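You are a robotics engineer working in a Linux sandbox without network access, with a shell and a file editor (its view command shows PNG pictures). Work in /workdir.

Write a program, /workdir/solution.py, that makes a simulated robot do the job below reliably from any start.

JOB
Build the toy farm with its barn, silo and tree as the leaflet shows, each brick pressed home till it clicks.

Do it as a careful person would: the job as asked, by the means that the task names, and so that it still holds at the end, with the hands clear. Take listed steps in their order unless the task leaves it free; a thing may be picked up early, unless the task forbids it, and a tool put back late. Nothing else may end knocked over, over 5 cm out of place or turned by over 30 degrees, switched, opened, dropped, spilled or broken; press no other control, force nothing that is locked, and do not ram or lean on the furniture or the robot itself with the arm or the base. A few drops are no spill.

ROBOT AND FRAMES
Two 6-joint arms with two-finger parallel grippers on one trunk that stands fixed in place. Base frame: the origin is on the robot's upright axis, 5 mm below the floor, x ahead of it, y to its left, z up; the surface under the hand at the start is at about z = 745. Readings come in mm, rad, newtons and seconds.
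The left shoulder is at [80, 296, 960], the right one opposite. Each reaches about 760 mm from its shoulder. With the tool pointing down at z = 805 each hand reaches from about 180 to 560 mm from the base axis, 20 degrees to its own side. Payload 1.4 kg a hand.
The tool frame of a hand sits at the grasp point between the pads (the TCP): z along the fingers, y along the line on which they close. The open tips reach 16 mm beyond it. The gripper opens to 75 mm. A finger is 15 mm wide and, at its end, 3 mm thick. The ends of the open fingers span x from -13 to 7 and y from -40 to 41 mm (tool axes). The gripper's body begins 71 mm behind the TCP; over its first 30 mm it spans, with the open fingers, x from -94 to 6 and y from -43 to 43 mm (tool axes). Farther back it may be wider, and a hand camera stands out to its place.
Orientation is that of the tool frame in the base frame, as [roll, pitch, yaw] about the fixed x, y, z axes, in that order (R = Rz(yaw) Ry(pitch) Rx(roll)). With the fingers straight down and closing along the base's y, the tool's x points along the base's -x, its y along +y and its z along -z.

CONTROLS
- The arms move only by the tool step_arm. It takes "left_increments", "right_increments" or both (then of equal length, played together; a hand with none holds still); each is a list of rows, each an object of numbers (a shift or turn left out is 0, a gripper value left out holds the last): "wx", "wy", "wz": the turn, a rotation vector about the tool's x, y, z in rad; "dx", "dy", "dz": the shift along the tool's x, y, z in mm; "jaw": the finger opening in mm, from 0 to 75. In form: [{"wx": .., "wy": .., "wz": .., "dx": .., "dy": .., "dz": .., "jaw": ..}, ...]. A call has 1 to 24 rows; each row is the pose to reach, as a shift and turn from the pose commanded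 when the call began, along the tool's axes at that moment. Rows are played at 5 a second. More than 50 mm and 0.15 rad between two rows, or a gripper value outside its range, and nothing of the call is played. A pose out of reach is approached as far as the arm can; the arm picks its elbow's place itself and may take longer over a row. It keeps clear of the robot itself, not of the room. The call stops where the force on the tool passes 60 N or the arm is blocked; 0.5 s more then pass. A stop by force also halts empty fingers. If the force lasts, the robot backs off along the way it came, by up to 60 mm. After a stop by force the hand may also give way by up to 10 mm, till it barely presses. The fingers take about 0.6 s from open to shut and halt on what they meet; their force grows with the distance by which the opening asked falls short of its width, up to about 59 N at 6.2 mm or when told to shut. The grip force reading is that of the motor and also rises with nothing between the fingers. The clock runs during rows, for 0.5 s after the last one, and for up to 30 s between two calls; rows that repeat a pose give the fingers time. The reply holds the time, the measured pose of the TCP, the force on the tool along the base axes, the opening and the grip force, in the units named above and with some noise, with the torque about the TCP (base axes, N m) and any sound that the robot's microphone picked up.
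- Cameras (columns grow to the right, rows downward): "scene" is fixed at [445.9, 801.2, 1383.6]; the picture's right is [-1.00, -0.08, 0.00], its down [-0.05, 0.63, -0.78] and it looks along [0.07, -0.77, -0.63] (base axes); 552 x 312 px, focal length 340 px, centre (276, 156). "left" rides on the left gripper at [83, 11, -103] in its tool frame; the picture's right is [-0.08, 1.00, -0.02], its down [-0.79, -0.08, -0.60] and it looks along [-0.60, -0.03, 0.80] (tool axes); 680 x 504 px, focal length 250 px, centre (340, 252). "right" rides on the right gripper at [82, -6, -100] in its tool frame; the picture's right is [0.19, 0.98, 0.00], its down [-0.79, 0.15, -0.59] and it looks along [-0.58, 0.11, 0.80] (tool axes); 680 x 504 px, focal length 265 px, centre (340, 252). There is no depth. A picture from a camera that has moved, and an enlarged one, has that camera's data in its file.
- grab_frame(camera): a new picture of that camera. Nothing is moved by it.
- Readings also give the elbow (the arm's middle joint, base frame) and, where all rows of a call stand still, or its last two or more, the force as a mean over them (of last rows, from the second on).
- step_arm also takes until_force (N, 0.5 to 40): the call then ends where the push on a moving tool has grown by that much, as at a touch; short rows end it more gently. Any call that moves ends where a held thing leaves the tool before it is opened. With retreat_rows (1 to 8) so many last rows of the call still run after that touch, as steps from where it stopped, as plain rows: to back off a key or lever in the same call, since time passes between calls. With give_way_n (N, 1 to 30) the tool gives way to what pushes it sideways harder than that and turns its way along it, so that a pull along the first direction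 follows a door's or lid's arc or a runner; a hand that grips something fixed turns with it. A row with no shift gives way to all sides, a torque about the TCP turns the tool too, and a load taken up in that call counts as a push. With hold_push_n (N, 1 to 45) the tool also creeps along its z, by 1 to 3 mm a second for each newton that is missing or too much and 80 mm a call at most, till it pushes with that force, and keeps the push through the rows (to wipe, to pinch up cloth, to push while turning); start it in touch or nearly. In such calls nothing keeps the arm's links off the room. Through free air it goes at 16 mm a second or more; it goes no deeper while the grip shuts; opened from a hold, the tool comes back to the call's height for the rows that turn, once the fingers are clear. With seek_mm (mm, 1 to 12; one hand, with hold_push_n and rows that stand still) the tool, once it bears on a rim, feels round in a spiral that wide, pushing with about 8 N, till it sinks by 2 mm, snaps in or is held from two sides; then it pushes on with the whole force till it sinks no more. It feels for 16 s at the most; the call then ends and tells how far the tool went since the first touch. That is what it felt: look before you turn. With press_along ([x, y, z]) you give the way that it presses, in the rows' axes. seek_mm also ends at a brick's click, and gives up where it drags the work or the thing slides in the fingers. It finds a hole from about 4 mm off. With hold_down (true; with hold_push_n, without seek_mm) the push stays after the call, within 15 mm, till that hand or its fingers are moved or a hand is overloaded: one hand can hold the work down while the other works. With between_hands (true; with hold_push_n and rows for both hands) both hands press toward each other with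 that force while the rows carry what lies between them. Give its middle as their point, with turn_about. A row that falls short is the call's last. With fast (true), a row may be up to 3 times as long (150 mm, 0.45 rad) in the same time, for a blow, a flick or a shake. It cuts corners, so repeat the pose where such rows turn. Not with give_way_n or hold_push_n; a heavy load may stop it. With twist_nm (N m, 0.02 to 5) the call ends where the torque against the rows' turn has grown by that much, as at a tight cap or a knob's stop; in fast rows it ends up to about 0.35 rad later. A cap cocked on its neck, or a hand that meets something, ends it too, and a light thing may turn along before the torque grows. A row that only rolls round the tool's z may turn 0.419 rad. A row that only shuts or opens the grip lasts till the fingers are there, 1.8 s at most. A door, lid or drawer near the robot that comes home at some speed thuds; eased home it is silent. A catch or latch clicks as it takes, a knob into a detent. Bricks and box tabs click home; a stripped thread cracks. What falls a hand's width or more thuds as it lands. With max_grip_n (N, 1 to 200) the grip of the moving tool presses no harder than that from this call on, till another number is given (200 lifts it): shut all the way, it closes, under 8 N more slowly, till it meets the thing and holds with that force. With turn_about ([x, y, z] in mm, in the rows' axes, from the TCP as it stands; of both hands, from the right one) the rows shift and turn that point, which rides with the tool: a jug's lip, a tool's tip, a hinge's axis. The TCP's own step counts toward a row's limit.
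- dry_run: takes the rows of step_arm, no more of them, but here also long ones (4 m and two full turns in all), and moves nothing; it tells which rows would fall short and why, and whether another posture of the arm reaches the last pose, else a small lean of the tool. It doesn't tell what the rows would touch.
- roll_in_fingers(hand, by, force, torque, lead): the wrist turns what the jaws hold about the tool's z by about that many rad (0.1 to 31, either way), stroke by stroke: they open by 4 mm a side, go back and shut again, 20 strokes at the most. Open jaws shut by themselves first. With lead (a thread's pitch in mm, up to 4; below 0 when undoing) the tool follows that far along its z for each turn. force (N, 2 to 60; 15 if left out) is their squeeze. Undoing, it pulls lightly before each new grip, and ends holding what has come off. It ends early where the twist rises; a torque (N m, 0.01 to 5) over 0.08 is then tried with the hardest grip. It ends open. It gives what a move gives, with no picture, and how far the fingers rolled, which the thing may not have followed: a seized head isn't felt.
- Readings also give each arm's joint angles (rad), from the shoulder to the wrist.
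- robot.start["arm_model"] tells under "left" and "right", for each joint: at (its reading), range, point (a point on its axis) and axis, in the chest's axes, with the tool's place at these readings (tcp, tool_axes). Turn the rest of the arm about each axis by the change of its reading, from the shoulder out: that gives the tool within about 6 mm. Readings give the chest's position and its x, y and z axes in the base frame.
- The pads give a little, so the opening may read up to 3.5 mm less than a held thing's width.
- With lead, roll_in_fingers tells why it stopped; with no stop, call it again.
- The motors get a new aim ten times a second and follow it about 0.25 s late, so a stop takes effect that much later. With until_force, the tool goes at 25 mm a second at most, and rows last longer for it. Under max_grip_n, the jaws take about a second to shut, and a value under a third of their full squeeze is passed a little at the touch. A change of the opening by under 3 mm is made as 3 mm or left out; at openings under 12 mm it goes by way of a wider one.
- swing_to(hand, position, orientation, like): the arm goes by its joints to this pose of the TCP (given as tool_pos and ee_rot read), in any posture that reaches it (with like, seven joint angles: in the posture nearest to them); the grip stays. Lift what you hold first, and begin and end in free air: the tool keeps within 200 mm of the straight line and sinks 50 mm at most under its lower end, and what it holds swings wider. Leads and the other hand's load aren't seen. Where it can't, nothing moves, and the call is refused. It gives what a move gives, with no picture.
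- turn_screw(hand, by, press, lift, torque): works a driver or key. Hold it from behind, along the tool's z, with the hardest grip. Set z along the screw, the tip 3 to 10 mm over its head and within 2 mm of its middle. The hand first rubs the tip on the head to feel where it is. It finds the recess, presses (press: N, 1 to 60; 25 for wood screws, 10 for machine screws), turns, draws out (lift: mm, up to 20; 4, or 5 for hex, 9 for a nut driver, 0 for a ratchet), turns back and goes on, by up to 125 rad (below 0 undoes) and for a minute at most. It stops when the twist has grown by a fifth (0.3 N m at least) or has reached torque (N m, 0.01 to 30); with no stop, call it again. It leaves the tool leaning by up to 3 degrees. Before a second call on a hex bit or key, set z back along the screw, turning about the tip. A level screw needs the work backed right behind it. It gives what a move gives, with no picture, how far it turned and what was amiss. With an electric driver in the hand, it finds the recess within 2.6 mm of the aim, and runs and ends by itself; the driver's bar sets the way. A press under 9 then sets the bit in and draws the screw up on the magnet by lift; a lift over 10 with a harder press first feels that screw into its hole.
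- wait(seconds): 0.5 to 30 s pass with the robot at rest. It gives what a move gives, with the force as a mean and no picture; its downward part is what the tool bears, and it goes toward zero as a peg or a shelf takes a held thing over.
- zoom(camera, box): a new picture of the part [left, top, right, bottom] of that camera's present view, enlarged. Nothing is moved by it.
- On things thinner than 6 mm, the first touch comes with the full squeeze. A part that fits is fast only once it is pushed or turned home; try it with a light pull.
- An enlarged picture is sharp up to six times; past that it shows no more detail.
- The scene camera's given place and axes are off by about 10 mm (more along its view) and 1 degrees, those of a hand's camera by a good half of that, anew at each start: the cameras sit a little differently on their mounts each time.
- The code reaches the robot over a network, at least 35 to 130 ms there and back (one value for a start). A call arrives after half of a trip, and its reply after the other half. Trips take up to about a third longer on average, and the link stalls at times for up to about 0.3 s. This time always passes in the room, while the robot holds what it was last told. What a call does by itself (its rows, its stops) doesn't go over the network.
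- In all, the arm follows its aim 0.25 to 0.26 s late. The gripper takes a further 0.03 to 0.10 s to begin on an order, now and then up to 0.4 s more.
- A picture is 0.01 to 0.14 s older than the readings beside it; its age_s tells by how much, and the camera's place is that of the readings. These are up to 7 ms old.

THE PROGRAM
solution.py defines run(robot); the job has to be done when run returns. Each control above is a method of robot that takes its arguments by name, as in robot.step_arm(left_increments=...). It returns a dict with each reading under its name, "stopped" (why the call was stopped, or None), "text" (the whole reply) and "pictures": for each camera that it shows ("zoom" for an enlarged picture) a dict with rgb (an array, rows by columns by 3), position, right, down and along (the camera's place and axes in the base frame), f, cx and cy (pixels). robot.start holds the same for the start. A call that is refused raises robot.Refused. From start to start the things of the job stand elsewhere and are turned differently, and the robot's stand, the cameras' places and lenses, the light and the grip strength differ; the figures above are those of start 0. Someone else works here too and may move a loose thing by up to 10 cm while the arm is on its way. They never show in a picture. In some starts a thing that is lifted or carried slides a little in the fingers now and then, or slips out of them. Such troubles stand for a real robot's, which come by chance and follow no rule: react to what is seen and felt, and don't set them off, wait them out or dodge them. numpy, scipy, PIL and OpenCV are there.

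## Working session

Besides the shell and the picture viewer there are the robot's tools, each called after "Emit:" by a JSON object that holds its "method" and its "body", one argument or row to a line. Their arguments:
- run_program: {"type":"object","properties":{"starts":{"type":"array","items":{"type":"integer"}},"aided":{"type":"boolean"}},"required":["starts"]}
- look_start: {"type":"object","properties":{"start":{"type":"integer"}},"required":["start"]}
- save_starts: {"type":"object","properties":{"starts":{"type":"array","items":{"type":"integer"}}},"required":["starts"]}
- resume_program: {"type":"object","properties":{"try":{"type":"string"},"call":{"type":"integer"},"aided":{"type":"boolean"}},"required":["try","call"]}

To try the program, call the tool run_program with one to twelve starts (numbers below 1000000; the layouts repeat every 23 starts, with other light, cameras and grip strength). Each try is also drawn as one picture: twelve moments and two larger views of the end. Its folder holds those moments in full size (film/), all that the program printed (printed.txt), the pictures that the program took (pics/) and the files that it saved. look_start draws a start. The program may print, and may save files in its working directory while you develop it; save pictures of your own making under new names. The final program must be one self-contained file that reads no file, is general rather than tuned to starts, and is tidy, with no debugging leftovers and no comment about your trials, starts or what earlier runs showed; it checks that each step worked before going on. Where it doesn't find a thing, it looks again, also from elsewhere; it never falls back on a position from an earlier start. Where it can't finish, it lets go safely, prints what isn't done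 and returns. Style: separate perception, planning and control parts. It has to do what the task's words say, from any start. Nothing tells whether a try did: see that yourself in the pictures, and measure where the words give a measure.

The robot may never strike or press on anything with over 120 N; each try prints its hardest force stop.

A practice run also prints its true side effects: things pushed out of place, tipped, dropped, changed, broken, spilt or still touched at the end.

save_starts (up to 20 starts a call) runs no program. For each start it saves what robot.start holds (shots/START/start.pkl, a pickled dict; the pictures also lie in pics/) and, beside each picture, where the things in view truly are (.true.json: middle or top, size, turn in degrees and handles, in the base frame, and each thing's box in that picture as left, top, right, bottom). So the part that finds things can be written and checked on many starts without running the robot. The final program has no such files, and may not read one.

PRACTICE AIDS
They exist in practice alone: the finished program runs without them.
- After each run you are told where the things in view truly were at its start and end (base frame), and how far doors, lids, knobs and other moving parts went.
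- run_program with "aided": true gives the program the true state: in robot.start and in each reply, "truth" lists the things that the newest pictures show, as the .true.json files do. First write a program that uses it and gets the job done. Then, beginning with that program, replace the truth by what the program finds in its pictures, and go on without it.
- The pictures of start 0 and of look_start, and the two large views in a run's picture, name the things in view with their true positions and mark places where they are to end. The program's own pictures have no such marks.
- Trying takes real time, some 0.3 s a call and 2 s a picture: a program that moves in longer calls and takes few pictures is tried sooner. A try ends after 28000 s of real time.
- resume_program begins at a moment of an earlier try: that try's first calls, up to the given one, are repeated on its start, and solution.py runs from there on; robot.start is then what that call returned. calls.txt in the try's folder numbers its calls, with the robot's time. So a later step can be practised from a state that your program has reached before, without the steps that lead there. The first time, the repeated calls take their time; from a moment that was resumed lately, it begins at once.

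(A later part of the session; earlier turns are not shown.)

View /workdir/runs/027_start111/film.png

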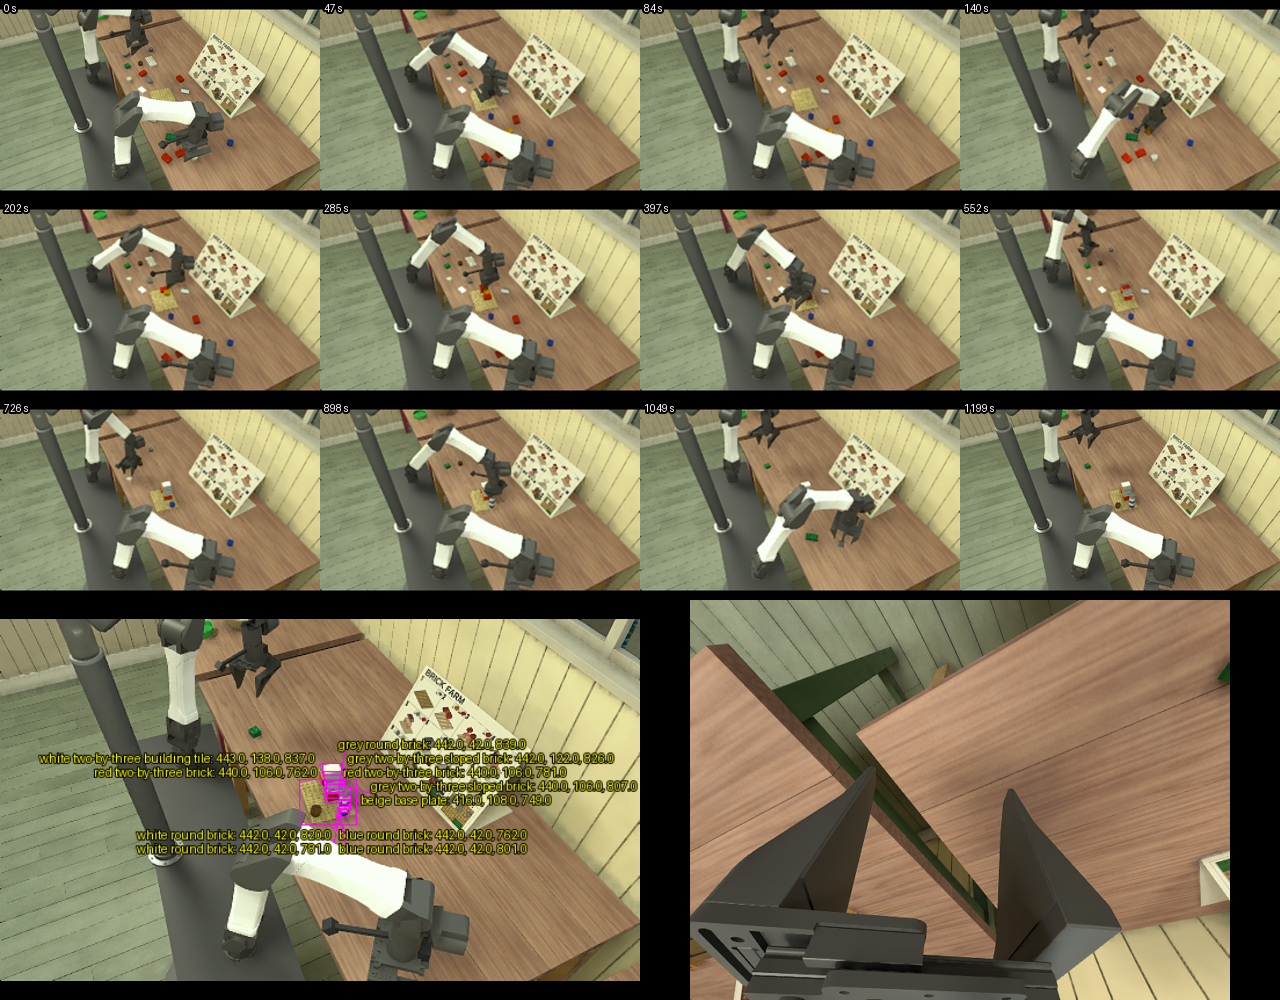

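```bash
cd /workdir && cp -r src src_bak_027 && cat src/10_geometry.py src/20_pieces.py src/30_vision.py
```

```text
"""Builds the brick farm (barn, silo and tree) on its base plate.

Parts of this file: geometry, the pieces and the leaflet's design, perception, control,
planning, and the job that ties them together. Lengths are in mm and angles in rad.
"""
import itertools
import re
from dataclasses import dataclass

import cv2
import numpy as np
from scipy.optimize import least_squares
from scipy.spatial import ConvexHull
from scipy.spatial.transform import Rotation

# ======================================================================================
# Geometry
# ======================================================================================

DEG = np.pi / 180
UP = np.array([0.0, 0.0, 1.0])


def rotation(vector):
    return cv2.Rodrigues(np.asarray(vector, float))[0]


def rotation_vector(matrix):
    return Rotation.from_matrix(matrix[:3, :3]).as_rotvec()


def pose(turn=None, shift=(0, 0, 0)):
    frame = np.tile(np.eye(4), np.shape(shift)[:-1] + (1, 1))
    if turn is not None:
        frame[..., :3, :3] = turn[..., :3, :3]
    frame[..., :3, 3] = shift
    return frame


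def flat_pose(x, y, z, yaw=0.0):
    return pose(rotation(UP * yaw), (x, y, z))


def twist_pose(twist):
    """The pose for six numbers: a shift, then a rotation vector."""
    return pose(rotation(twist[3:]), twist[:3])


def pose_twist(frame):
    return np.r_[frame[:3, 3], rotation_vector(frame)]


def pose_gap(frame, goal):
    """The shift and the rotation vector, in base axes, that take a frame to a goal."""
    return np.r_[goal[:3, 3] - frame[:3, 3], rotation_vector(goal[:3, :3] @ frame[:3, :3].T)]


def about_same(frame, other):
    gap = pose_gap(frame, other)
    return norm(gap[:2]) < 14 and abs(gap[5]) < 7 * DEG


def inverse(frame):
    return pose(frame[:3, :3].T, -frame[:3, :3].T @ frame[:3, 3])


def apply(frame, points):
    return np.asarray(points) @ frame[:3, :3].T + frame[:3, 3]


def shifted(frame, shift):
    return pose(frame, frame[..., :3, 3] + shift)


def raised(frame, height):
    return shifted(frame, UP * height)


def yaw_of(frame):
    return np.arctan2(frame[1, 0] - frame[0, 1], frame[0, 0] + frame[1, 1])


def lean_of(frame):
    return np.arccos(np.clip(frame[2, 2], -1, 1))


def wrap(angle, period=2 * np.pi):
    return (angle + period / 2) % period - period / 2


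def norm(vectors):
    return np.linalg.norm(vectors, axis=-1)


def unit(vectors):
    return vectors / (norm(vectors)[..., None] + 1e-12)


def direction(angle):
    """Level unit vectors at the given angles from the x axis."""
    return np.stack([np.cos(angle), np.sin(angle), np.zeros_like(angle)], -1)


# ======================================================================================
# The pieces and the leaflet's design
# ======================================================================================

PITCH = 16.0
BRICK_HEIGHT = 19.2
PLATE_HEIGHT = 6.4
SIDE_PLAY = 0.25
UNDER_PLAY = 0.25
SLOPE_LIP = 7.2
STUD_HEIGHT = 4.2
STUD_RADIUS = 4.6
STUD_BORE = 2.9


class Shape:
    """A piece's form. Its frame lies in the middle of the underside, with z up."""

    def __init__(self, columns, rows, height, form="box"):
        self.columns, self.rows, self.height, self.form = columns, rows, height, form
        self.half = np.array([columns, rows]) * PITCH / 2 - SIDE_PLAY
        self.radius = self.half[0] if form == "round" else norm(self.half)
        self.period = 2 * np.pi if form == "slope" else np.pi / 2 if columns == rows else np.pi
        studded = {"tile": 0, "slope": 1}.get(form, columns)
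        self.top = height + STUD_HEIGHT * bool(studded)
        self.studs = np.array([[(i - (columns - 1) / 2) * PITCH, (j - (rows - 1) / 2) * PITCH, self.top]
                               for i in range(studded) for j in range(rows)]).reshape(-1, 3)
        x, y = self.half
        if form == "round":
            rim = direction(np.arange(16) * np.pi / 8) * x
            self.corners, self.lines = np.vstack([rim + UP * UNDER_PLAY, rim + UP * height]), []
            return
        profile = [(-x, UNDER_PLAY), (x, UNDER_PLAY), (x, height), (-x, height)]
        if form == "slope":
            profile[2:3] = [(x, SLOPE_LIP), (0, height)]
        ends = [np.array([[a, side, b] for a, b in profile]) for side in (-y, y)]
        self.corners = np.vstack(ends)
        self.lines = list(zip(*ends)) + [line for end in ends for line in zip(end, np.roll(end, 1, 0))]

    @property
    def outline(self):
        """Points whose hull holds the piece with its studs."""
        rims = self.studs[:, None] + STUD_RADIUS * direction(np.arange(8) * np.pi / 4)
        return np.vstack([self.corners, rims.reshape(-1, 3)])

    @property
    def skin(self):
        """Points spread over the piece's body."""
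        corners = self.corners[::len(self.corners) // 32 + 1]
        return np.unique((corners[:, None] * 2 + corners).reshape(-1, 3) / 3, axis=0)


BASE = Shape(10, 8, PLATE_HEIGHT)
WALL = Shape(2, 3, BRICK_HEIGHT)
SQUARE = Shape(2, 2, BRICK_HEIGHT)
BEAM = Shape(4, 2, BRICK_HEIGHT)
LOFT = Shape(6, 3, PLATE_HEIGHT)
SLOPE = Shape(2, 3, BRICK_HEIGHT, "slope")
TILE = Shape(2, 3, PLATE_HEIGHT, "tile")
ROUND = Shape(2, 2, BRICK_HEIGHT, "round")

SHAPES = {
    "red brick": WALL, "yellow brick": SQUARE, "white plate": LOFT, "grey slope": SLOPE,
    "white tile": TILE, "blue round": ROUND, "white round": ROUND, "grey round": ROUND,
    "brown round": ROUND, "green beam": BEAM, "green brick": SQUARE,
}


class Step:
    """One piece of the leaflet: its first column and row of studs, and its level in plate heights."""

    def __init__(self, number, kind, column, row, level, yaw=0.0):
        self.number, self.kind, self.shape = number, kind, SHAPES[kind]
        self.seat = flat_pose((column + (self.shape.columns - BASE.columns) / 2) * PITCH,
                              (row + (self.shape.rows - BASE.rows) / 2) * PITCH,
                              level * PLATE_HEIGHT, yaw)

    def __str__(self):
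        return f"{self.kind} of step {self.number}"

    def bears(self, other):
        gap = other.seat[:3, 3] - self.seat[:3, 3]
        return abs(gap[2] - self.shape.height) < 1 and (np.abs(gap[:2]) < self.shape.half + other.shape.half).all()


# Columns run to the right and rows upward in the leaflet's view from above.
DESIGN = [
    Step(2, "red brick", 0, 4, 1), Step(2, "yellow brick", 2, 5, 1), Step(2, "red brick", 4, 4, 1),
    Step(3, "red brick", 0, 4, 4), Step(3, "red brick", 4, 4, 4),
    Step(4, "white plate", 0, 4, 7),
    Step(5, "grey slope", 0, 4, 8, np.pi), Step(5, "red brick", 2, 4, 8), Step(5, "grey slope", 4, 4, 8),
    Step(6, "grey slope", 1, 4, 11, np.pi), Step(6, "grey slope", 3, 4, 11),
    Step(7, "white tile", 2, 4, 14),
    Step(8, "blue round", 8, 5, 1), Step(8, "white round", 8, 5, 4),
    Step(9, "blue round", 8, 5, 7), Step(9, "white round", 8, 5, 10), Step(9, "grey round", 8, 5, 13),
    Step(10, "brown round", 7, 0, 1), Step(10, "green beam", 6, 0, 4), Step(10, "green brick", 7, 0, 7),
]
TOP_PIECES = [step for step in DESIGN if not any(map(step.bears, DESIGN))]


class Model:
    """Upright pieces that are joined: the solids they fill and the edges they show."""

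    def __init__(self, parts):
        self.parts = parts
        self.prisms, self.drums, edges = [], [], []
        for shape, seat in parts:
            if shape.form == "round":
                self.drums.append([*seat[:3, 3], shape.radius, shape.height])
                edges += [self._circle(seat[:3, 3] + UP * z, shape.radius, 48, 0) for z in (UNDER_PLAY, shape.height)]
            else:
                planes = ConvexHull(apply(seat, shape.corners)).equations
                self.prisms.append(np.unique(planes.round(5), axis=0))
                edges += [self._line(*apply(seat, line)) for line in shape.lines]
        self.cylinders = np.reshape(self.drums, (-1, 5))
        self.studs = np.vstack([apply(seat, shape.studs) for shape, seat in parts])
        self.studs = self.studs[self.distance(self.studs) > 0]
        for stud in self.studs:
            edges += [self._circle(stud, STUD_RADIUS, 16, -1), self._circle(stud, STUD_BORE, 12, 1)]
        self.edges = np.vstack(edges)
        pegs = [[x, y, z - STUD_HEIGHT, STUD_RADIUS, STUD_HEIGHT] for x, y, z in self.studs]
        self.cylinders = np.reshape(self.drums + pegs, (-1, 5))
        corners = np.vstack([apply(seat, shape.outline) for shape, seat in parts])
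        self.low, self.high = corners.min(0), corners.max(0)

    # An edge sample is a point, a tangent and a sign: +1 where a stud's top gets brighter
    # outward, -1 where it gets darker, and 0 on the edges of a body.
    @staticmethod
    def _circle(centre, radius, count, sign):
        angles = (np.arange(count) + 0.5) * 2 * np.pi / count
        return np.c_[centre + radius * direction(angles), direction(angles + np.pi / 2), np.full(count, sign)]

    @staticmethod
    def _line(start, end):
        count = int(np.clip(norm(end - start) / 2, 2, 30))
        points = start + np.outer((np.arange(count) + 0.5) / count, end - start)
        return np.c_[points, np.tile(unit(end - start), (count, 1)), np.zeros(count)]

    def distance(self, points):
        """Roughly how far points are from the solids; below 0 inside."""
        x, y, z, radius, height = self.cylinders.T
        beside = np.hypot(points[:, :1] - x, points[:, 1:2] - y) - radius
        nearest = np.maximum(beside, np.abs(points[:, 2:] - z - height / 2) - height / 2).min(1, initial=np.inf)
        for planes in self.prisms:
            nearest = np.minimum(nearest, (points @ planes[:, :3].T + planes[:, 3]).max(1))
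        return nearest

    def hides(self, points, eye, studs=True, slack=0.12):
        """Which points cannot be seen from the eye."""
        rays = eye - points
        hidden = np.zeros(len(points), bool)
        for planes in self.prisms:
            rate = rays @ planes[:, :3].T + 1e-9
            cross = -(points @ planes[:, :3].T + planes[:, 3] + slack) / rate
            hidden |= np.where(rate < 0, cross, 0).max(1).clip(0) < np.where(rate > 0, cross, 1).min(1)
        flat = (rays[:, :2] ** 2).sum(1) + 1e-9
        for x, y, z, radius, height in self.cylinders if studs else self.drums:
            near = np.flatnonzero(~hidden & (points[:, 2] < z + height - slack))
            away, ray = points[near] - [x, y, z], rays[near]
            middle = -(away[:, :2] * ray[:, :2]).sum(1) / flat[near]
            span = middle ** 2 - ((away[:, :2] ** 2).sum(1) - (radius - slack) ** 2) / flat[near]
            half = np.sqrt(span.clip(0))
            low, high = (slack - away[:, 2]) / ray[:, 2], (height - slack - away[:, 2]) / ray[:, 2]
            enter = np.maximum(middle - half, np.minimum(low, high)).clip(0)
            hidden[near] = enter < np.minimum(middle + half, np.maximum(low, high))
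        return hidden

    def edges_seen(self, eye):
        edges = [self.edges]
        for x, y, z, radius, height in self.drums:
            away = eye[:2] - [x, y]
            if norm(away) > radius:
                for side in (-1, 1):
                    angle = np.arctan2(away[1], away[0]) + side * np.arccos(radius / norm(away))
                    foot = np.array([x, y, z]) + radius * direction(angle)
                    edges.append(self._line(foot, foot + UP * height))
        edges = np.vstack(edges)
        return edges[~self.hides(edges[:, :3], eye)]


MODELS = {shape: Model([(shape, pose())]) for shape in {BASE, *SHAPES.values()}}


# ======================================================================================
# Perception: pictures, and fitting models to their edges
# ======================================================================================


def sample(image, pixels, smooth=cv2.INTER_LINEAR):
    """An image's values at an array of pixel positions; 0 outside of it."""
    flat = pixels.reshape(-1, 2)
    grid = np.resize(flat, (len(flat) // 512 + 1, 512, 2)).astype(np.float32)
    values = cv2.remap(image, grid, None, smooth).reshape(-1, *image.shape[2:])
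    return values[:len(flat)].reshape(pixels.shape[:-1] + image.shape[2:])


class View:
    """A picture with its camera's pose, its gradients, and the part that the hand leaves clear."""

    def __init__(self, picture, camera):
        self.camera, self.focal = camera, picture["f"]
        self.centre = np.array([picture["cx"], picture["cy"]]) - 0.5
        self.image = cv2.GaussianBlur(picture["rgb"].astype(np.float32), (0, 0), 0.8)
        self.across = cv2.Scharr(self.image, -1, 1, 0, scale=1 / 32)
        self.down = cv2.Scharr(self.image, -1, 0, 1, scale=1 / 32)
        self.clear = np.zeros(self.image.shape[:2], np.uint8)
        self.clear[3:-3, 3:-3] = 1

        def total(channels):
            return cv2.transform(channels, np.ones((1, 3)))

        xx, yy, xy = total(self.across ** 2), total(self.down ** 2), total(self.across * self.down)
        grain = np.sqrt(np.percentile((xx + yy)[::4, ::4], 30))
        floor = (0.3 + grain + 0.002 * cv2.blur(total(self.image), (9, 9))) ** 2
        # Two channels for the direction of an edge (at twice its angle), two for the way it gets brighter.
        strength = xx + yy + floor
        root = np.sqrt(2.4 * strength)
        self.field = cv2.merge([(xx - yy) / strength, 2 * xy / strength,
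                                total(self.across) / root, total(self.down) / root])

    @property
    def eye(self):
        return self.camera[:3, 3]

    def project(self, points):
        local = apply(inverse(self.camera), points)
        return local[..., :2] / np.maximum(local[..., 2:], 1.0) * self.focal + self.centre

    def on_level(self, pixels, level):
        rays = np.c_[(pixels - self.centre) / self.focal, np.ones(len(pixels))] @ self.camera[:3, :3].T
        return self.eye + rays * ((level - self.eye[2]) / np.minimum(rays[:, 2:], -0.2))

    def pixels_per_mm(self, point):
        return self.focal / max(apply(inverse(self.camera), point)[2], 30.0)

    def sees(self, points):
        return sample(self.clear, self.project(points), cv2.INTER_NEAREST) > 0

    def cover(self, corners, margin=1.5):
        """Leaves out what lies behind a convex body."""
        outline = cv2.convexHull(self.project(corners).clip(-8000, 8000).round().astype(np.int32))
        cv2.fillConvexPoly(self.clear, outline, 0)
        cv2.polylines(self.clear, [outline], True, 0, max(3, round(2 * margin * self.focal / 140)))

    def cover_hand(self, grip, opening):
        for side in (-1, 1):
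            sections = apply(grip, finger_sections(opening, side))
            for lower, upper in zip(sections, sections[1:]):
                self.cover(np.vstack([lower, upper]))
        self.cover(apply(grip, list(itertools.product((-94, 8), (-60, 60), (-62, -130)))))

    def colour_at(self, points):
        return np.median(sample(self.image, self.project(points)), 0)

    def trace(self, edges, place):
        """Those edge samples that are in view, with their pixels and their normals in the picture."""
        edges = edges[self.sees(apply(place, edges[:, :3]))]
        pixels = self.project(apply(place, edges[:, :3]))
        along = unit(self.project(apply(place, edges[:, :3] + 0.1 * edges[:, 3:6])) - pixels)
        return edges, pixels, np.c_[-along[:, 1], along[:, 0]]

    def agreement(self, edges, pixels, normals, field=None):
        """For each sample, from -1 to 1, how well the picture shows such an edge at the pixels."""
        x, y, sign = normals[:, 0], normals[:, 1], edges[:, 6]
        plain = sign == 0
        wanted = np.c_[(x * x - y * y) * plain, 2 * x * y * plain, x * sign, y * sign].astype(np.float32)
        return np.einsum("...ij,ij->...i", sample(self.field if field is None else field, pixels), wanted)

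    def edge_offsets(self, edges, pixels, normals, reach):
        """How far along its normal each sample's edge lies, and whether there is one."""
        steps = np.linspace(-reach, reach, int(np.clip(2 * reach, 4, 14)) * 2 + 1)
        line = pixels[:, None] + normals[:, None] * steps[:, None]
        aside = np.c_[normals[:, 1], -normals[:, 0]][:, None]
        slope = sum(sample(gradient, line + k * aside, cv2.INTER_CUBIC) * normals[:, axis, None, None]
                    for axis, gradient in enumerate((self.across, self.down)) for k in (-1, 1))
        sign = edges[:, 6:]
        response = np.where(sign == 0, norm(slope), (slope.sum(2) * sign).clip(0) * 0.7) / 2
        before, middle, after = response[:, :-2], response[:, 1:-1], response[:, 2:]
        peaks = (middle > before) & (middle >= after)
        merit = peaks * np.sqrt(middle) * np.exp(-(steps[1:-1] / reach) ** 2)
        best = np.arange(len(edges)), merit.argmax(1)
        fine = (before - after)[best] / np.minimum(2 * (before + after - 2 * middle)[best], -1e-6)
        weight = peaks[best] * middle[best] ** 2 / (middle[best] ** 2 + 2.0)
        return steps[1:-1][best[1]] + fine.clip(-1, 1) * (steps[1] - steps[0]), weight


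@dataclass
class Fit:
    """A model's pose in a view, how well its outline and studs agree, and the share of it in view."""
    place: np.ndarray
    outline: float = 0.0
    studs: float = 0.0
    share: float = 0.0

    @property
    def score(self):
        return (self.outline + self.studs) / 2


def edges_from(view, model, place):
    return model.edges_seen(apply(inverse(place), view.eye))


def rate(view, edges, place):
    seen, pixels, normals = view.trace(edges, place)
    if len(seen) < 12:
        return Fit(place)
    agreement, plain = view.agreement(seen, pixels, normals), seen[:, 6] == 0
    outline, studs = (agreement[part].mean() if part.sum() > 5 else agreement.mean() for part in (plain, ~plain))
    return Fit(place, outline, studs, len(seen) / len(edges))


def slide_to_edges(view, edges, place, reach):
    """Shifts a model across the picture, by up to `reach` mm, to where it agrees best."""
    edges, pixels, normals = view.trace(edges[::len(edges) // 500 * 2 + 1], place)
    if len(edges) < 12:
        return place, 0.0
    scale = view.pixels_per_mm(apply(place, edges[:, :3].mean(0)))
    stride = max(1.0, 0.4 * scale)
    count = int(reach * scale / stride) + 1
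    shifts = np.mgrid[-count:count + 1, -count:count + 1].reshape(2, -1).T * stride
    field = view.field if stride < 1.5 else cv2.GaussianBlur(view.field, (0, 0), stride / 2)
    merit = view.agreement(edges, pixels + shifts[:, None], normals, field).mean(1)
    return shifted(place, view.camera[:3, :2] @ shifts[merit.argmax()] / scale), merit.max()


def fit_edges(view, edges, place, spread, reaches=(1.5, 1.0, 0.7, 0.5), expected=None):
    """Moves a model onto the picture's edges. `spread` is how far its pose may be from the expected one."""
    expected = place if expected is None else expected
    for reach in reaches:
        seen, pixels, normals = view.trace(edges, place)
        if len(seen) < 12:
            return Fit(place)
        points = seen[:, :3]
        scale = view.pixels_per_mm(apply(place, points.mean(0)))
        window = max(reach * scale, 1.0 + 1.5 * reach)
        offsets, weight = view.edge_offsets(seen, pixels, normals, window)
        nudges = np.diag([0.01] * 3 + [1e-4] * 3)
        slopes = np.stack([((view.project(apply(place @ twist_pose(nudge), points)) - pixels) * normals).sum(1)
                           / nudge.sum() for nudge in nudges], 1)
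        noise = 0.4 + 0.08 * scale
        firmness = np.diag(1 / np.asarray(spread, float) ** 2)
        pull = -firmness @ pose_twist(inverse(expected) @ place)
        change = np.zeros(6)
        for tolerance in (window, window / 2, window / 3, window / 4):
            trust = weight / (1 + ((offsets - slopes @ change) / tolerance) ** 2) ** 2 / noise ** 2
            change = np.linalg.solve(slopes.T * trust @ slopes + firmness, slopes.T * trust @ offsets + pull)
        place = place @ twist_pose(change)
    return rate(view, edges, place)


def finger_edges(opening):
    """The outline of the finger ends as the hand's camera sees it."""
    lines = []
    for side in (-1, 1):
        tip, low, high = finger_sections(opening, side)[:3]
        lines += [(tip[1], low[1]), (low[1], high[1]), (tip[0], tip[1]), (tip[0], tip[3]),
                  (tip[3], low[3]), (low[3], high[3])]
    shares = np.linspace(0.1, 0.9, 9)[:, None]
    return np.vstack([np.c_[a + shares * (b - a), np.tile(unit(b - a), (9, 1)), np.zeros(9)] for a, b in lines])


def find_fingers(view, opening):
    """The grip frame in a view whose camera pose is given in the tool's frame."""
    edges, nominal = finger_edges(opening), pose(None, UP * TIP_REACH)
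    sight = unit(nominal[:3, 3] - view.eye)
    tries = [slide_to_edges(view, edges, shifted(nominal, sight * depth), 16) for depth in range(-18, 19, 3)]
    start = max(tries, key=lambda result: result[1])[0]
    return fit_edges(view, edges, start, [20] * 3 + [0.4 * DEG] * 3, expected=nominal)
```

```bash
cd /workdir && cat src/35_find.py
```

```text
# ======================================================================================
# Perception: finding the pieces and the base plate
# ======================================================================================

ON_TABLE = np.array([20, 20, 0.7, 0.2 * DEG, 0.2 * DEG, 0.5])
NEAR_TABLE = np.array([20, 20, 5, 0.1 * DEG, 0.1 * DEG, 0.5])
FREE = np.array([20, 20, 20, 0.1, 0.1, 0.5])
FIXED = 0.03 * DEG
SMALL_TURNS = np.array([0, -4, 4]) * DEG
MAP_GRAIN = 0.5


def level_map(view, level):
    """The picture laid out flat at a height: the image, where it is valid, and its corner's place."""
    height, width = view.clear.shape
    border = np.array(list(itertools.product(np.linspace(0, width, 5), np.linspace(0, height, 5))))
    reach = 1.9 * (view.eye[2] - level)
    outline = view.on_level(border, level)[:, :2].clip(view.eye[:2] - reach, view.eye[:2] + reach)
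    corner = outline.min(0)
    size = tuple((np.ptp(outline, axis=0) / MAP_GRAIN).astype(int) + 40)
    lens = np.array([[view.focal, 0, view.centre[0]], [0, view.focal, view.centre[1]], [0, 0, 1]])
    warp = lens @ (inverse(view.camera) @ flat_pose(*corner, level))[:3, [0, 1, 3]] * [MAP_GRAIN, MAP_GRAIN, 1]
    flags = cv2.INTER_LINEAR | cv2.WARP_INVERSE_MAP
    image = cv2.warpPerspective(view.image, warp, size, flags=flags, borderMode=cv2.BORDER_REPLICATE)
    return image, cv2.warpPerspective(view.clear, warp, size, flags=flags), corner


def find_studs(view, level, least=0.3):
    """The pixels of the bright rings that the tops of studs at about this height make."""
    image, valid, corner = level_map(view, level)
    brightness = cv2.GaussianBlur(np.log(cv2.transform(image, np.ones((1, 3))) + 40), (0, 0), 0.6)
    down, across = np.gradient(brightness)
    scale = valid / (np.hypot(down, across) + 0.012)
    y, x = np.mgrid[-13:14, -13:14] * MAP_GRAIN
    r = np.hypot(x, y) + 1e-6
    ring = np.exp(-4 * (r - STUD_BORE) ** 2) / STUD_BORE - np.exp(-4 * (r - STUD_RADIUS) ** 2) / STUD_RADIUS
    ring /= np.abs(ring).sum()
    match = cv2.filter2D(across * scale, -1, ring * x / r) + cv2.filter2D(down * scale, -1, ring * y / r)
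    rows, columns = np.nonzero((match > least) & (match == cv2.dilate(match, np.ones((21, 21)))))
    return view.project(np.c_[np.c_[columns, rows] * MAP_GRAIN + corner, np.full(len(rows), level)])


def stud_groups(points, pitches):
    """Splits studs into square lattices, the largest first: members, their cells, and the lattice's yaw."""
    apart = points[None, :, :2] - points[:, None, :2]
    linked = (norm(apart) > pitches[0]) & (norm(apart) < pitches[1])
    angles = np.arctan2(apart[..., 1], apart[..., 0])
    votes = (np.exp(4j * angles) * linked).sum(1)
    groups, free = [], np.ones(len(points), bool)
    for seed in np.argsort(-np.abs(votes)):
        if not free[seed]:
            continue
        yaw = np.angle(votes[seed] + votes[linked[seed]].sum()) / 4
        cells, queue, free[seed] = {seed: np.zeros(2)}, [seed], False
        for stud in queue:
            for other in np.flatnonzero(linked[stud] & free & (np.abs(wrap(angles[stud] - yaw, np.pi / 2)) < 0.2)):
                cells[other], free[other] = cells[stud] + direction(angles[stud, other] - yaw)[:2].round(), False
                queue.append(other)
        if len(queue) > 1:
            groups.append((queue, np.array(list(cells.values()))))
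    return sorted(groups, key=lambda group: -len(group[0]))


def lattice_frame(cells, points):
    """The level frame in which the points lie at their cells."""
    planned, seen = (cells * PITCH) @ [1, 1j], points[:, :2] @ [1, 1j]
    yaw = np.angle(((seen - seen.mean()) * np.conj(planned - planned.mean())).sum())
    origin = seen.mean() - planned.mean() * np.exp(1j * yaw)
    return flat_pose(origin.real, origin.imag, points[0, 2], yaw)


def lattice_places(shape, cells, least):
    """Every pose in a lattice's frame that puts studs of the shape on at least so many of the cells."""
    for yaw in np.arange(0, shape.period - 0.1, np.pi / 2):
        studs = apply(flat_pose(0, 0, 0, yaw), shape.studs)[:, :2] / PITCH
        span = np.ptp(studs, axis=0).round()
        for first in itertools.product(*(np.arange(cells[:, k].min() - span[k], cells[:, k].max() + 1) for k in (0, 1))):
            count = ((cells >= first) & (cells <= first + span)).all(1).sum()
            if count >= least:
                yield count, flat_pose(*(first - studs.min(0)) * PITCH, -shape.top, yaw)


def colours_of(view, shape, place):
    """The colour of a piece's top, that of its sides, and that of the table around it."""
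    around = direction(np.arange(48) * np.pi / 24)
    rim = around / (1 if shape.form == "round" else np.abs(around).max(1)[:, None]) * np.r_[shape.half, 0]
    top = rim * 0.9 + UP * shape.height
    if len(shape.studs):
        top = (shape.studs[:, None] + around * (STUD_RADIUS + STUD_BORE) / 2).reshape(-1, 3)
    sides = rim + UP * (SLOPE_LIP if shape.form == "slope" else shape.height) * 0.6
    sides = sides[~MODELS[shape].hides(sides, apply(inverse(place), view.eye))]
    table = apply(place, np.vstack([around * (shape.radius + gap) for gap in (12, 20, 28)]))
    table = table[view.sees(table)] if view.sees(table).any() else table
    return [view.colour_at(points) for points in (apply(place, top), apply(place, sides if len(sides) else top), table)]


def tile_places(view, table):
    """Pale patches of a tile's size."""
    image, valid, corner = level_map(view, table + TILE.height)
    blue = cv2.GaussianBlur(np.log(image[::2, ::2, 2] + 10), (0, 0), 0.7)
    pale = blue - cv2.morphologyEx(blue, cv2.MORPH_OPEN, np.ones((45, 45)))
    mask = (pale > 0.2) & (pale > 0.6 * cv2.dilate(pale, np.ones((15, 15)))) & (valid[::2, ::2] > 0)
    mask = cv2.morphologyEx(mask.astype(np.uint8), cv2.MORPH_OPEN, np.ones((5, 5)))
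    for patch in cv2.findContours(mask, cv2.RETR_LIST, cv2.CHAIN_APPROX_SIMPLE)[0]:
        middle, size, angle = cv2.minAreaRect(patch)
        size = np.array(size) * 2 * MAP_GRAIN
        if np.abs(np.sort(size) + 1 - 2 * TILE.half).max() < 7:
            yaw = angle * DEG + (size[0] > size[1]) * np.pi / 2
            yield flat_pose(*(np.array(middle) * 2 * MAP_GRAIN + corner), table, yaw)


def convincing(shape, fit):
    return fit.outline > (0.68 if shape is TILE else 0.5) and fit.studs > 0.33


def in_full_view(view, shape, place):
    """Whether a piece is seen from steeply enough and with room around it, so that its form is certain."""
    away = view.eye - place[:3, 3]
    grown = shape.corners + 4 * np.sign(shape.corners) * [1, 1, 0]
    return norm(away[:2]) + shape.radius < 1.75 * away[2] and view.sees(apply(place, grown)).all()


def find_shapes(view, table):
    """The pieces that stand upright on the table, by their form alone."""
    pixels = find_studs(view, table + WALL.top)
    found = []
    for members, cells in stud_groups(view.on_level(pixels, table + WALL.top), (13.2, 18.5)):
        tries = []
        for shape in (WALL, SQUARE, BEAM, LOFT, SLOPE, ROUND):
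            least = max(2, len(shape.studs) / 2, 0.74 * len(cells))
            if least > len(shape.studs):
                continue
            lattice = lattice_frame(cells, view.on_level(pixels[members], table + shape.top))
            for _, seat in lattice_places(shape, cells, least):
                edges = edges_from(view, MODELS[shape], lattice @ seat)
                place, _ = slide_to_edges(view, edges, lattice @ seat, 0.5)
                tries.append((rate(view, edges, place).score, shape, edges, place))
        tries = sorted(tries, key=lambda entry: -entry[0])[:4]
        found += [(shape, fit_edges(view, edges, place, ON_TABLE)) for _, shape, edges, place in tries]
    found += [(TILE, refit(view, MODELS[TILE], place, ON_TABLE, 4, depths=(0,))) for place in tile_places(view, table)]
    kept = []
    for shape, fit in sorted(found, key=lambda entry: (entry[0] is TILE, -entry[1].score)):
        if convincing(shape, fit) and all(norm(fit.place[:2, 3] - other.place[:2, 3]) > shape.half.min() + rival.half.min() - 4
                                          for rival, other in kept):
            kept.append((shape, fit))
    return kept


def refit(view, model, place, spread, reach, turns=SMALL_TURNS, depths=(0, -3, 3, -6, 6), shown=None):
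    """Finds a model again within `reach` mm of where it is expected, turned or nearer by about one of the choices.

    `shown` tells which points are not hidden by other things.
    """
    def edges_at(where):
        edges = edges_from(view, model, where)
        return edges[shown(apply(where, edges[:, :3]))] if shown else edges

    sight, first = unit(place[:3, 3] - view.eye), edges_at(place)
    tries = [slide_to_edges(view, first, shifted(place, sight * depth) @ flat_pose(0, 0, 0, turn), reach)
             for turn, depth in itertools.product(turns, depths)]
    start = max(tries, key=lambda result: result[1])[0]
    rough = fit_edges(view, first, start, spread, (1.5, 1.2, 1.0), expected=place)
    return fit_edges(view, edges_at(rough.place), rough.place, spread, (0.9, 0.7, 0.5), expected=place)


def between_pads(shape, in_hand):
    """The nearest pose in the grip frame in which a piece lies flat against both pads."""
    up, across = unit(in_hand[:3, 2] * [1, 0, 1]), np.array([0, 1, 0])
    level = np.stack([np.cross(across, up), across, up], 1)
    yaw = yaw_of(level.T @ in_hand[:3, :3])
    yaw -= wrap(yaw, np.pi / 2) * (shape is not ROUND)
    return pose(level @ rotation(UP * yaw), in_hand[:3, 3] * [1, 0, 1])


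def find_held(view, shape, grip, opening, in_hand, hidden):
    """The piece in the fingers, which may have slid or tipped in them. `hidden` tells what other things hide."""
    def shown(points):
        x, y, z = apply(inverse(grip), points).T
        at_pads = (np.abs(y) > opening / 2 - 1) & (x < FINGER_FRONT + 1.5) & (x > z - 8) & (z < 1.5)
        return ~at_pads & ~hidden(points)

    def fit_near(guess, tilt, reach, depths=(0,)):
        spread = [3, 3, 3, tilt, tilt, 0.2 if shape is ROUND else FIXED]
        turns = SMALL_TURNS if shape is ROUND else (0,)
        return refit(view, MODELS[shape], grip @ between_pads(shape, guess), spread, reach, turns, depths, shown)

    fit = fit_near(in_hand, FIXED, 4, (0, -3, 3))
    tipped = [fit_near(inverse(grip) @ fit.place, 0.1, 0.5)]
    if fit.score < 0.55:
        tipped += [fit_near(pose(rotation([0, pitch, 0])) @ in_hand, 0.1, 12, (0, -5, 5, 10))
                   for pitch in np.arange(-24, 25, 8) * DEG]
    best = max(tipped, key=lambda option: option.score)
    if best.score > fit.score + (0.025 if lean_of(inverse(fit.place) @ best.place) > 1.8 * DEG else 0.08):
        SHOW('  slid in hand', fit.score, best.score, TW(inverse(fit.place) @ best.place))  #DBG
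        fit = fit_near(inverse(grip) @ best.place, FIXED, 0.5)
    return fit


def on_right_studs(view, model, fit):
    """Studs look alike, so a fit can be whole pitches off. This steps it to where most of the model agrees."""
    edges, place = edges_from(view, model, fit.place), fit.place
    for _ in range(8):
        options = [place @ flat_pose(x * PITCH, y * PITCH, 0) for x, y in itertools.product((0, -1, 1), repeat=2)]
        place = max(options, key=lambda option: (view.agreement(*view.trace(edges, option)) - 0.3).sum())
        if place is options[0]:
            break
    if norm(place[:3, 3] - fit.place[:3, 3]) < 1:
        return fit
    SHOW('  base stepped', TW(inverse(fit.place) @ place))  #DBG
    return fit_edges(view, edges_from(view, model, place), place, FREE, (0.9, 0.6, 0.5))


def find_base(view, model, guess):
    """The base plate with what is built on it, or None. The guess gives its level and settles ties."""
    level = guess[2, 3] + BASE.top
    pixels = find_studs(view, level, 0.36)
    best = None
    for members, cells in stud_groups(view.on_level(pixels, level), (13.8, 18.2))[:2]:
        if len(cells) < 6 or best:
            break
        start = lattice_frame(cells, view.on_level(pixels[members], level))
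        spots = np.c_[cells * PITCH, np.zeros(len(cells))]

        def misfit(twist):
            missed = view.project(apply(start @ twist_pose(twist), spots)) - pixels[members]
            return np.r_[missed.ravel(), twist / [50, 50, 15, 0.02, 0.02, 1]]

        lattice = start @ twist_pose(least_squares(misfit, np.zeros(6), loss="soft_l1", x_scale=FREE).x)
        eye = apply(inverse(lattice), view.eye)
        rays = apply(inverse(lattice), view.on_level(pixels, level)) - eye
        cells = (eye - rays * eye[2] / rays[:, 2:])[:, :2] / PITCH
        cells = cells[norm(cells - cells.round()) < 0.1].round()
        if len(cells) < 6:
            continue
        places = sorted(lattice_places(BASE, cells, 0.7 * len(cells)), key=lambda entry: -entry[0])
        tries = []
        for count, seat in places:
            for yaw in (0, np.pi) * int(count >= places[0][0] - 1):
                place = lattice @ seat @ flat_pose(0, 0, 0, yaw)
                studs = BASE.studs[view.sees(apply(place, BASE.studs))]
                missing = (~model.hides(studs, apply(inverse(place), view.eye), studs=False)).sum() - count
                same_way = abs(wrap(yaw_of(place) - yaw_of(guess))) < np.pi / 2
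                favour = same_way * (0.5 + (norm(place[:2, 3] - guess[:2, 3]) < 8))
                tries.append((count - 0.5 * max(missing, 0) + 2 * favour, favour, place))
        tries = sorted(tries, key=lambda entry: -entry[0])[:4]
        fits = []
        for merit, favour, place in tries:
            if merit > tries[0][0] - 4 and (favour or len(model.parts) > 1):
                edges = edges_from(view, model, place)
                fits.append((rate(view, edges, place).score + 0.02 * favour, edges, place))
        if fits:
            fit = fit_edges(view, *max(fits, key=lambda entry: entry[0])[1:], FREE, (0.9, 0.6, 0.5))
            fit = on_right_studs(view, model, fit)
            best = fit if fit.studs > 0.45 and fit.outline > 0.35 and fit.share > 0.5 else None
    return best
```

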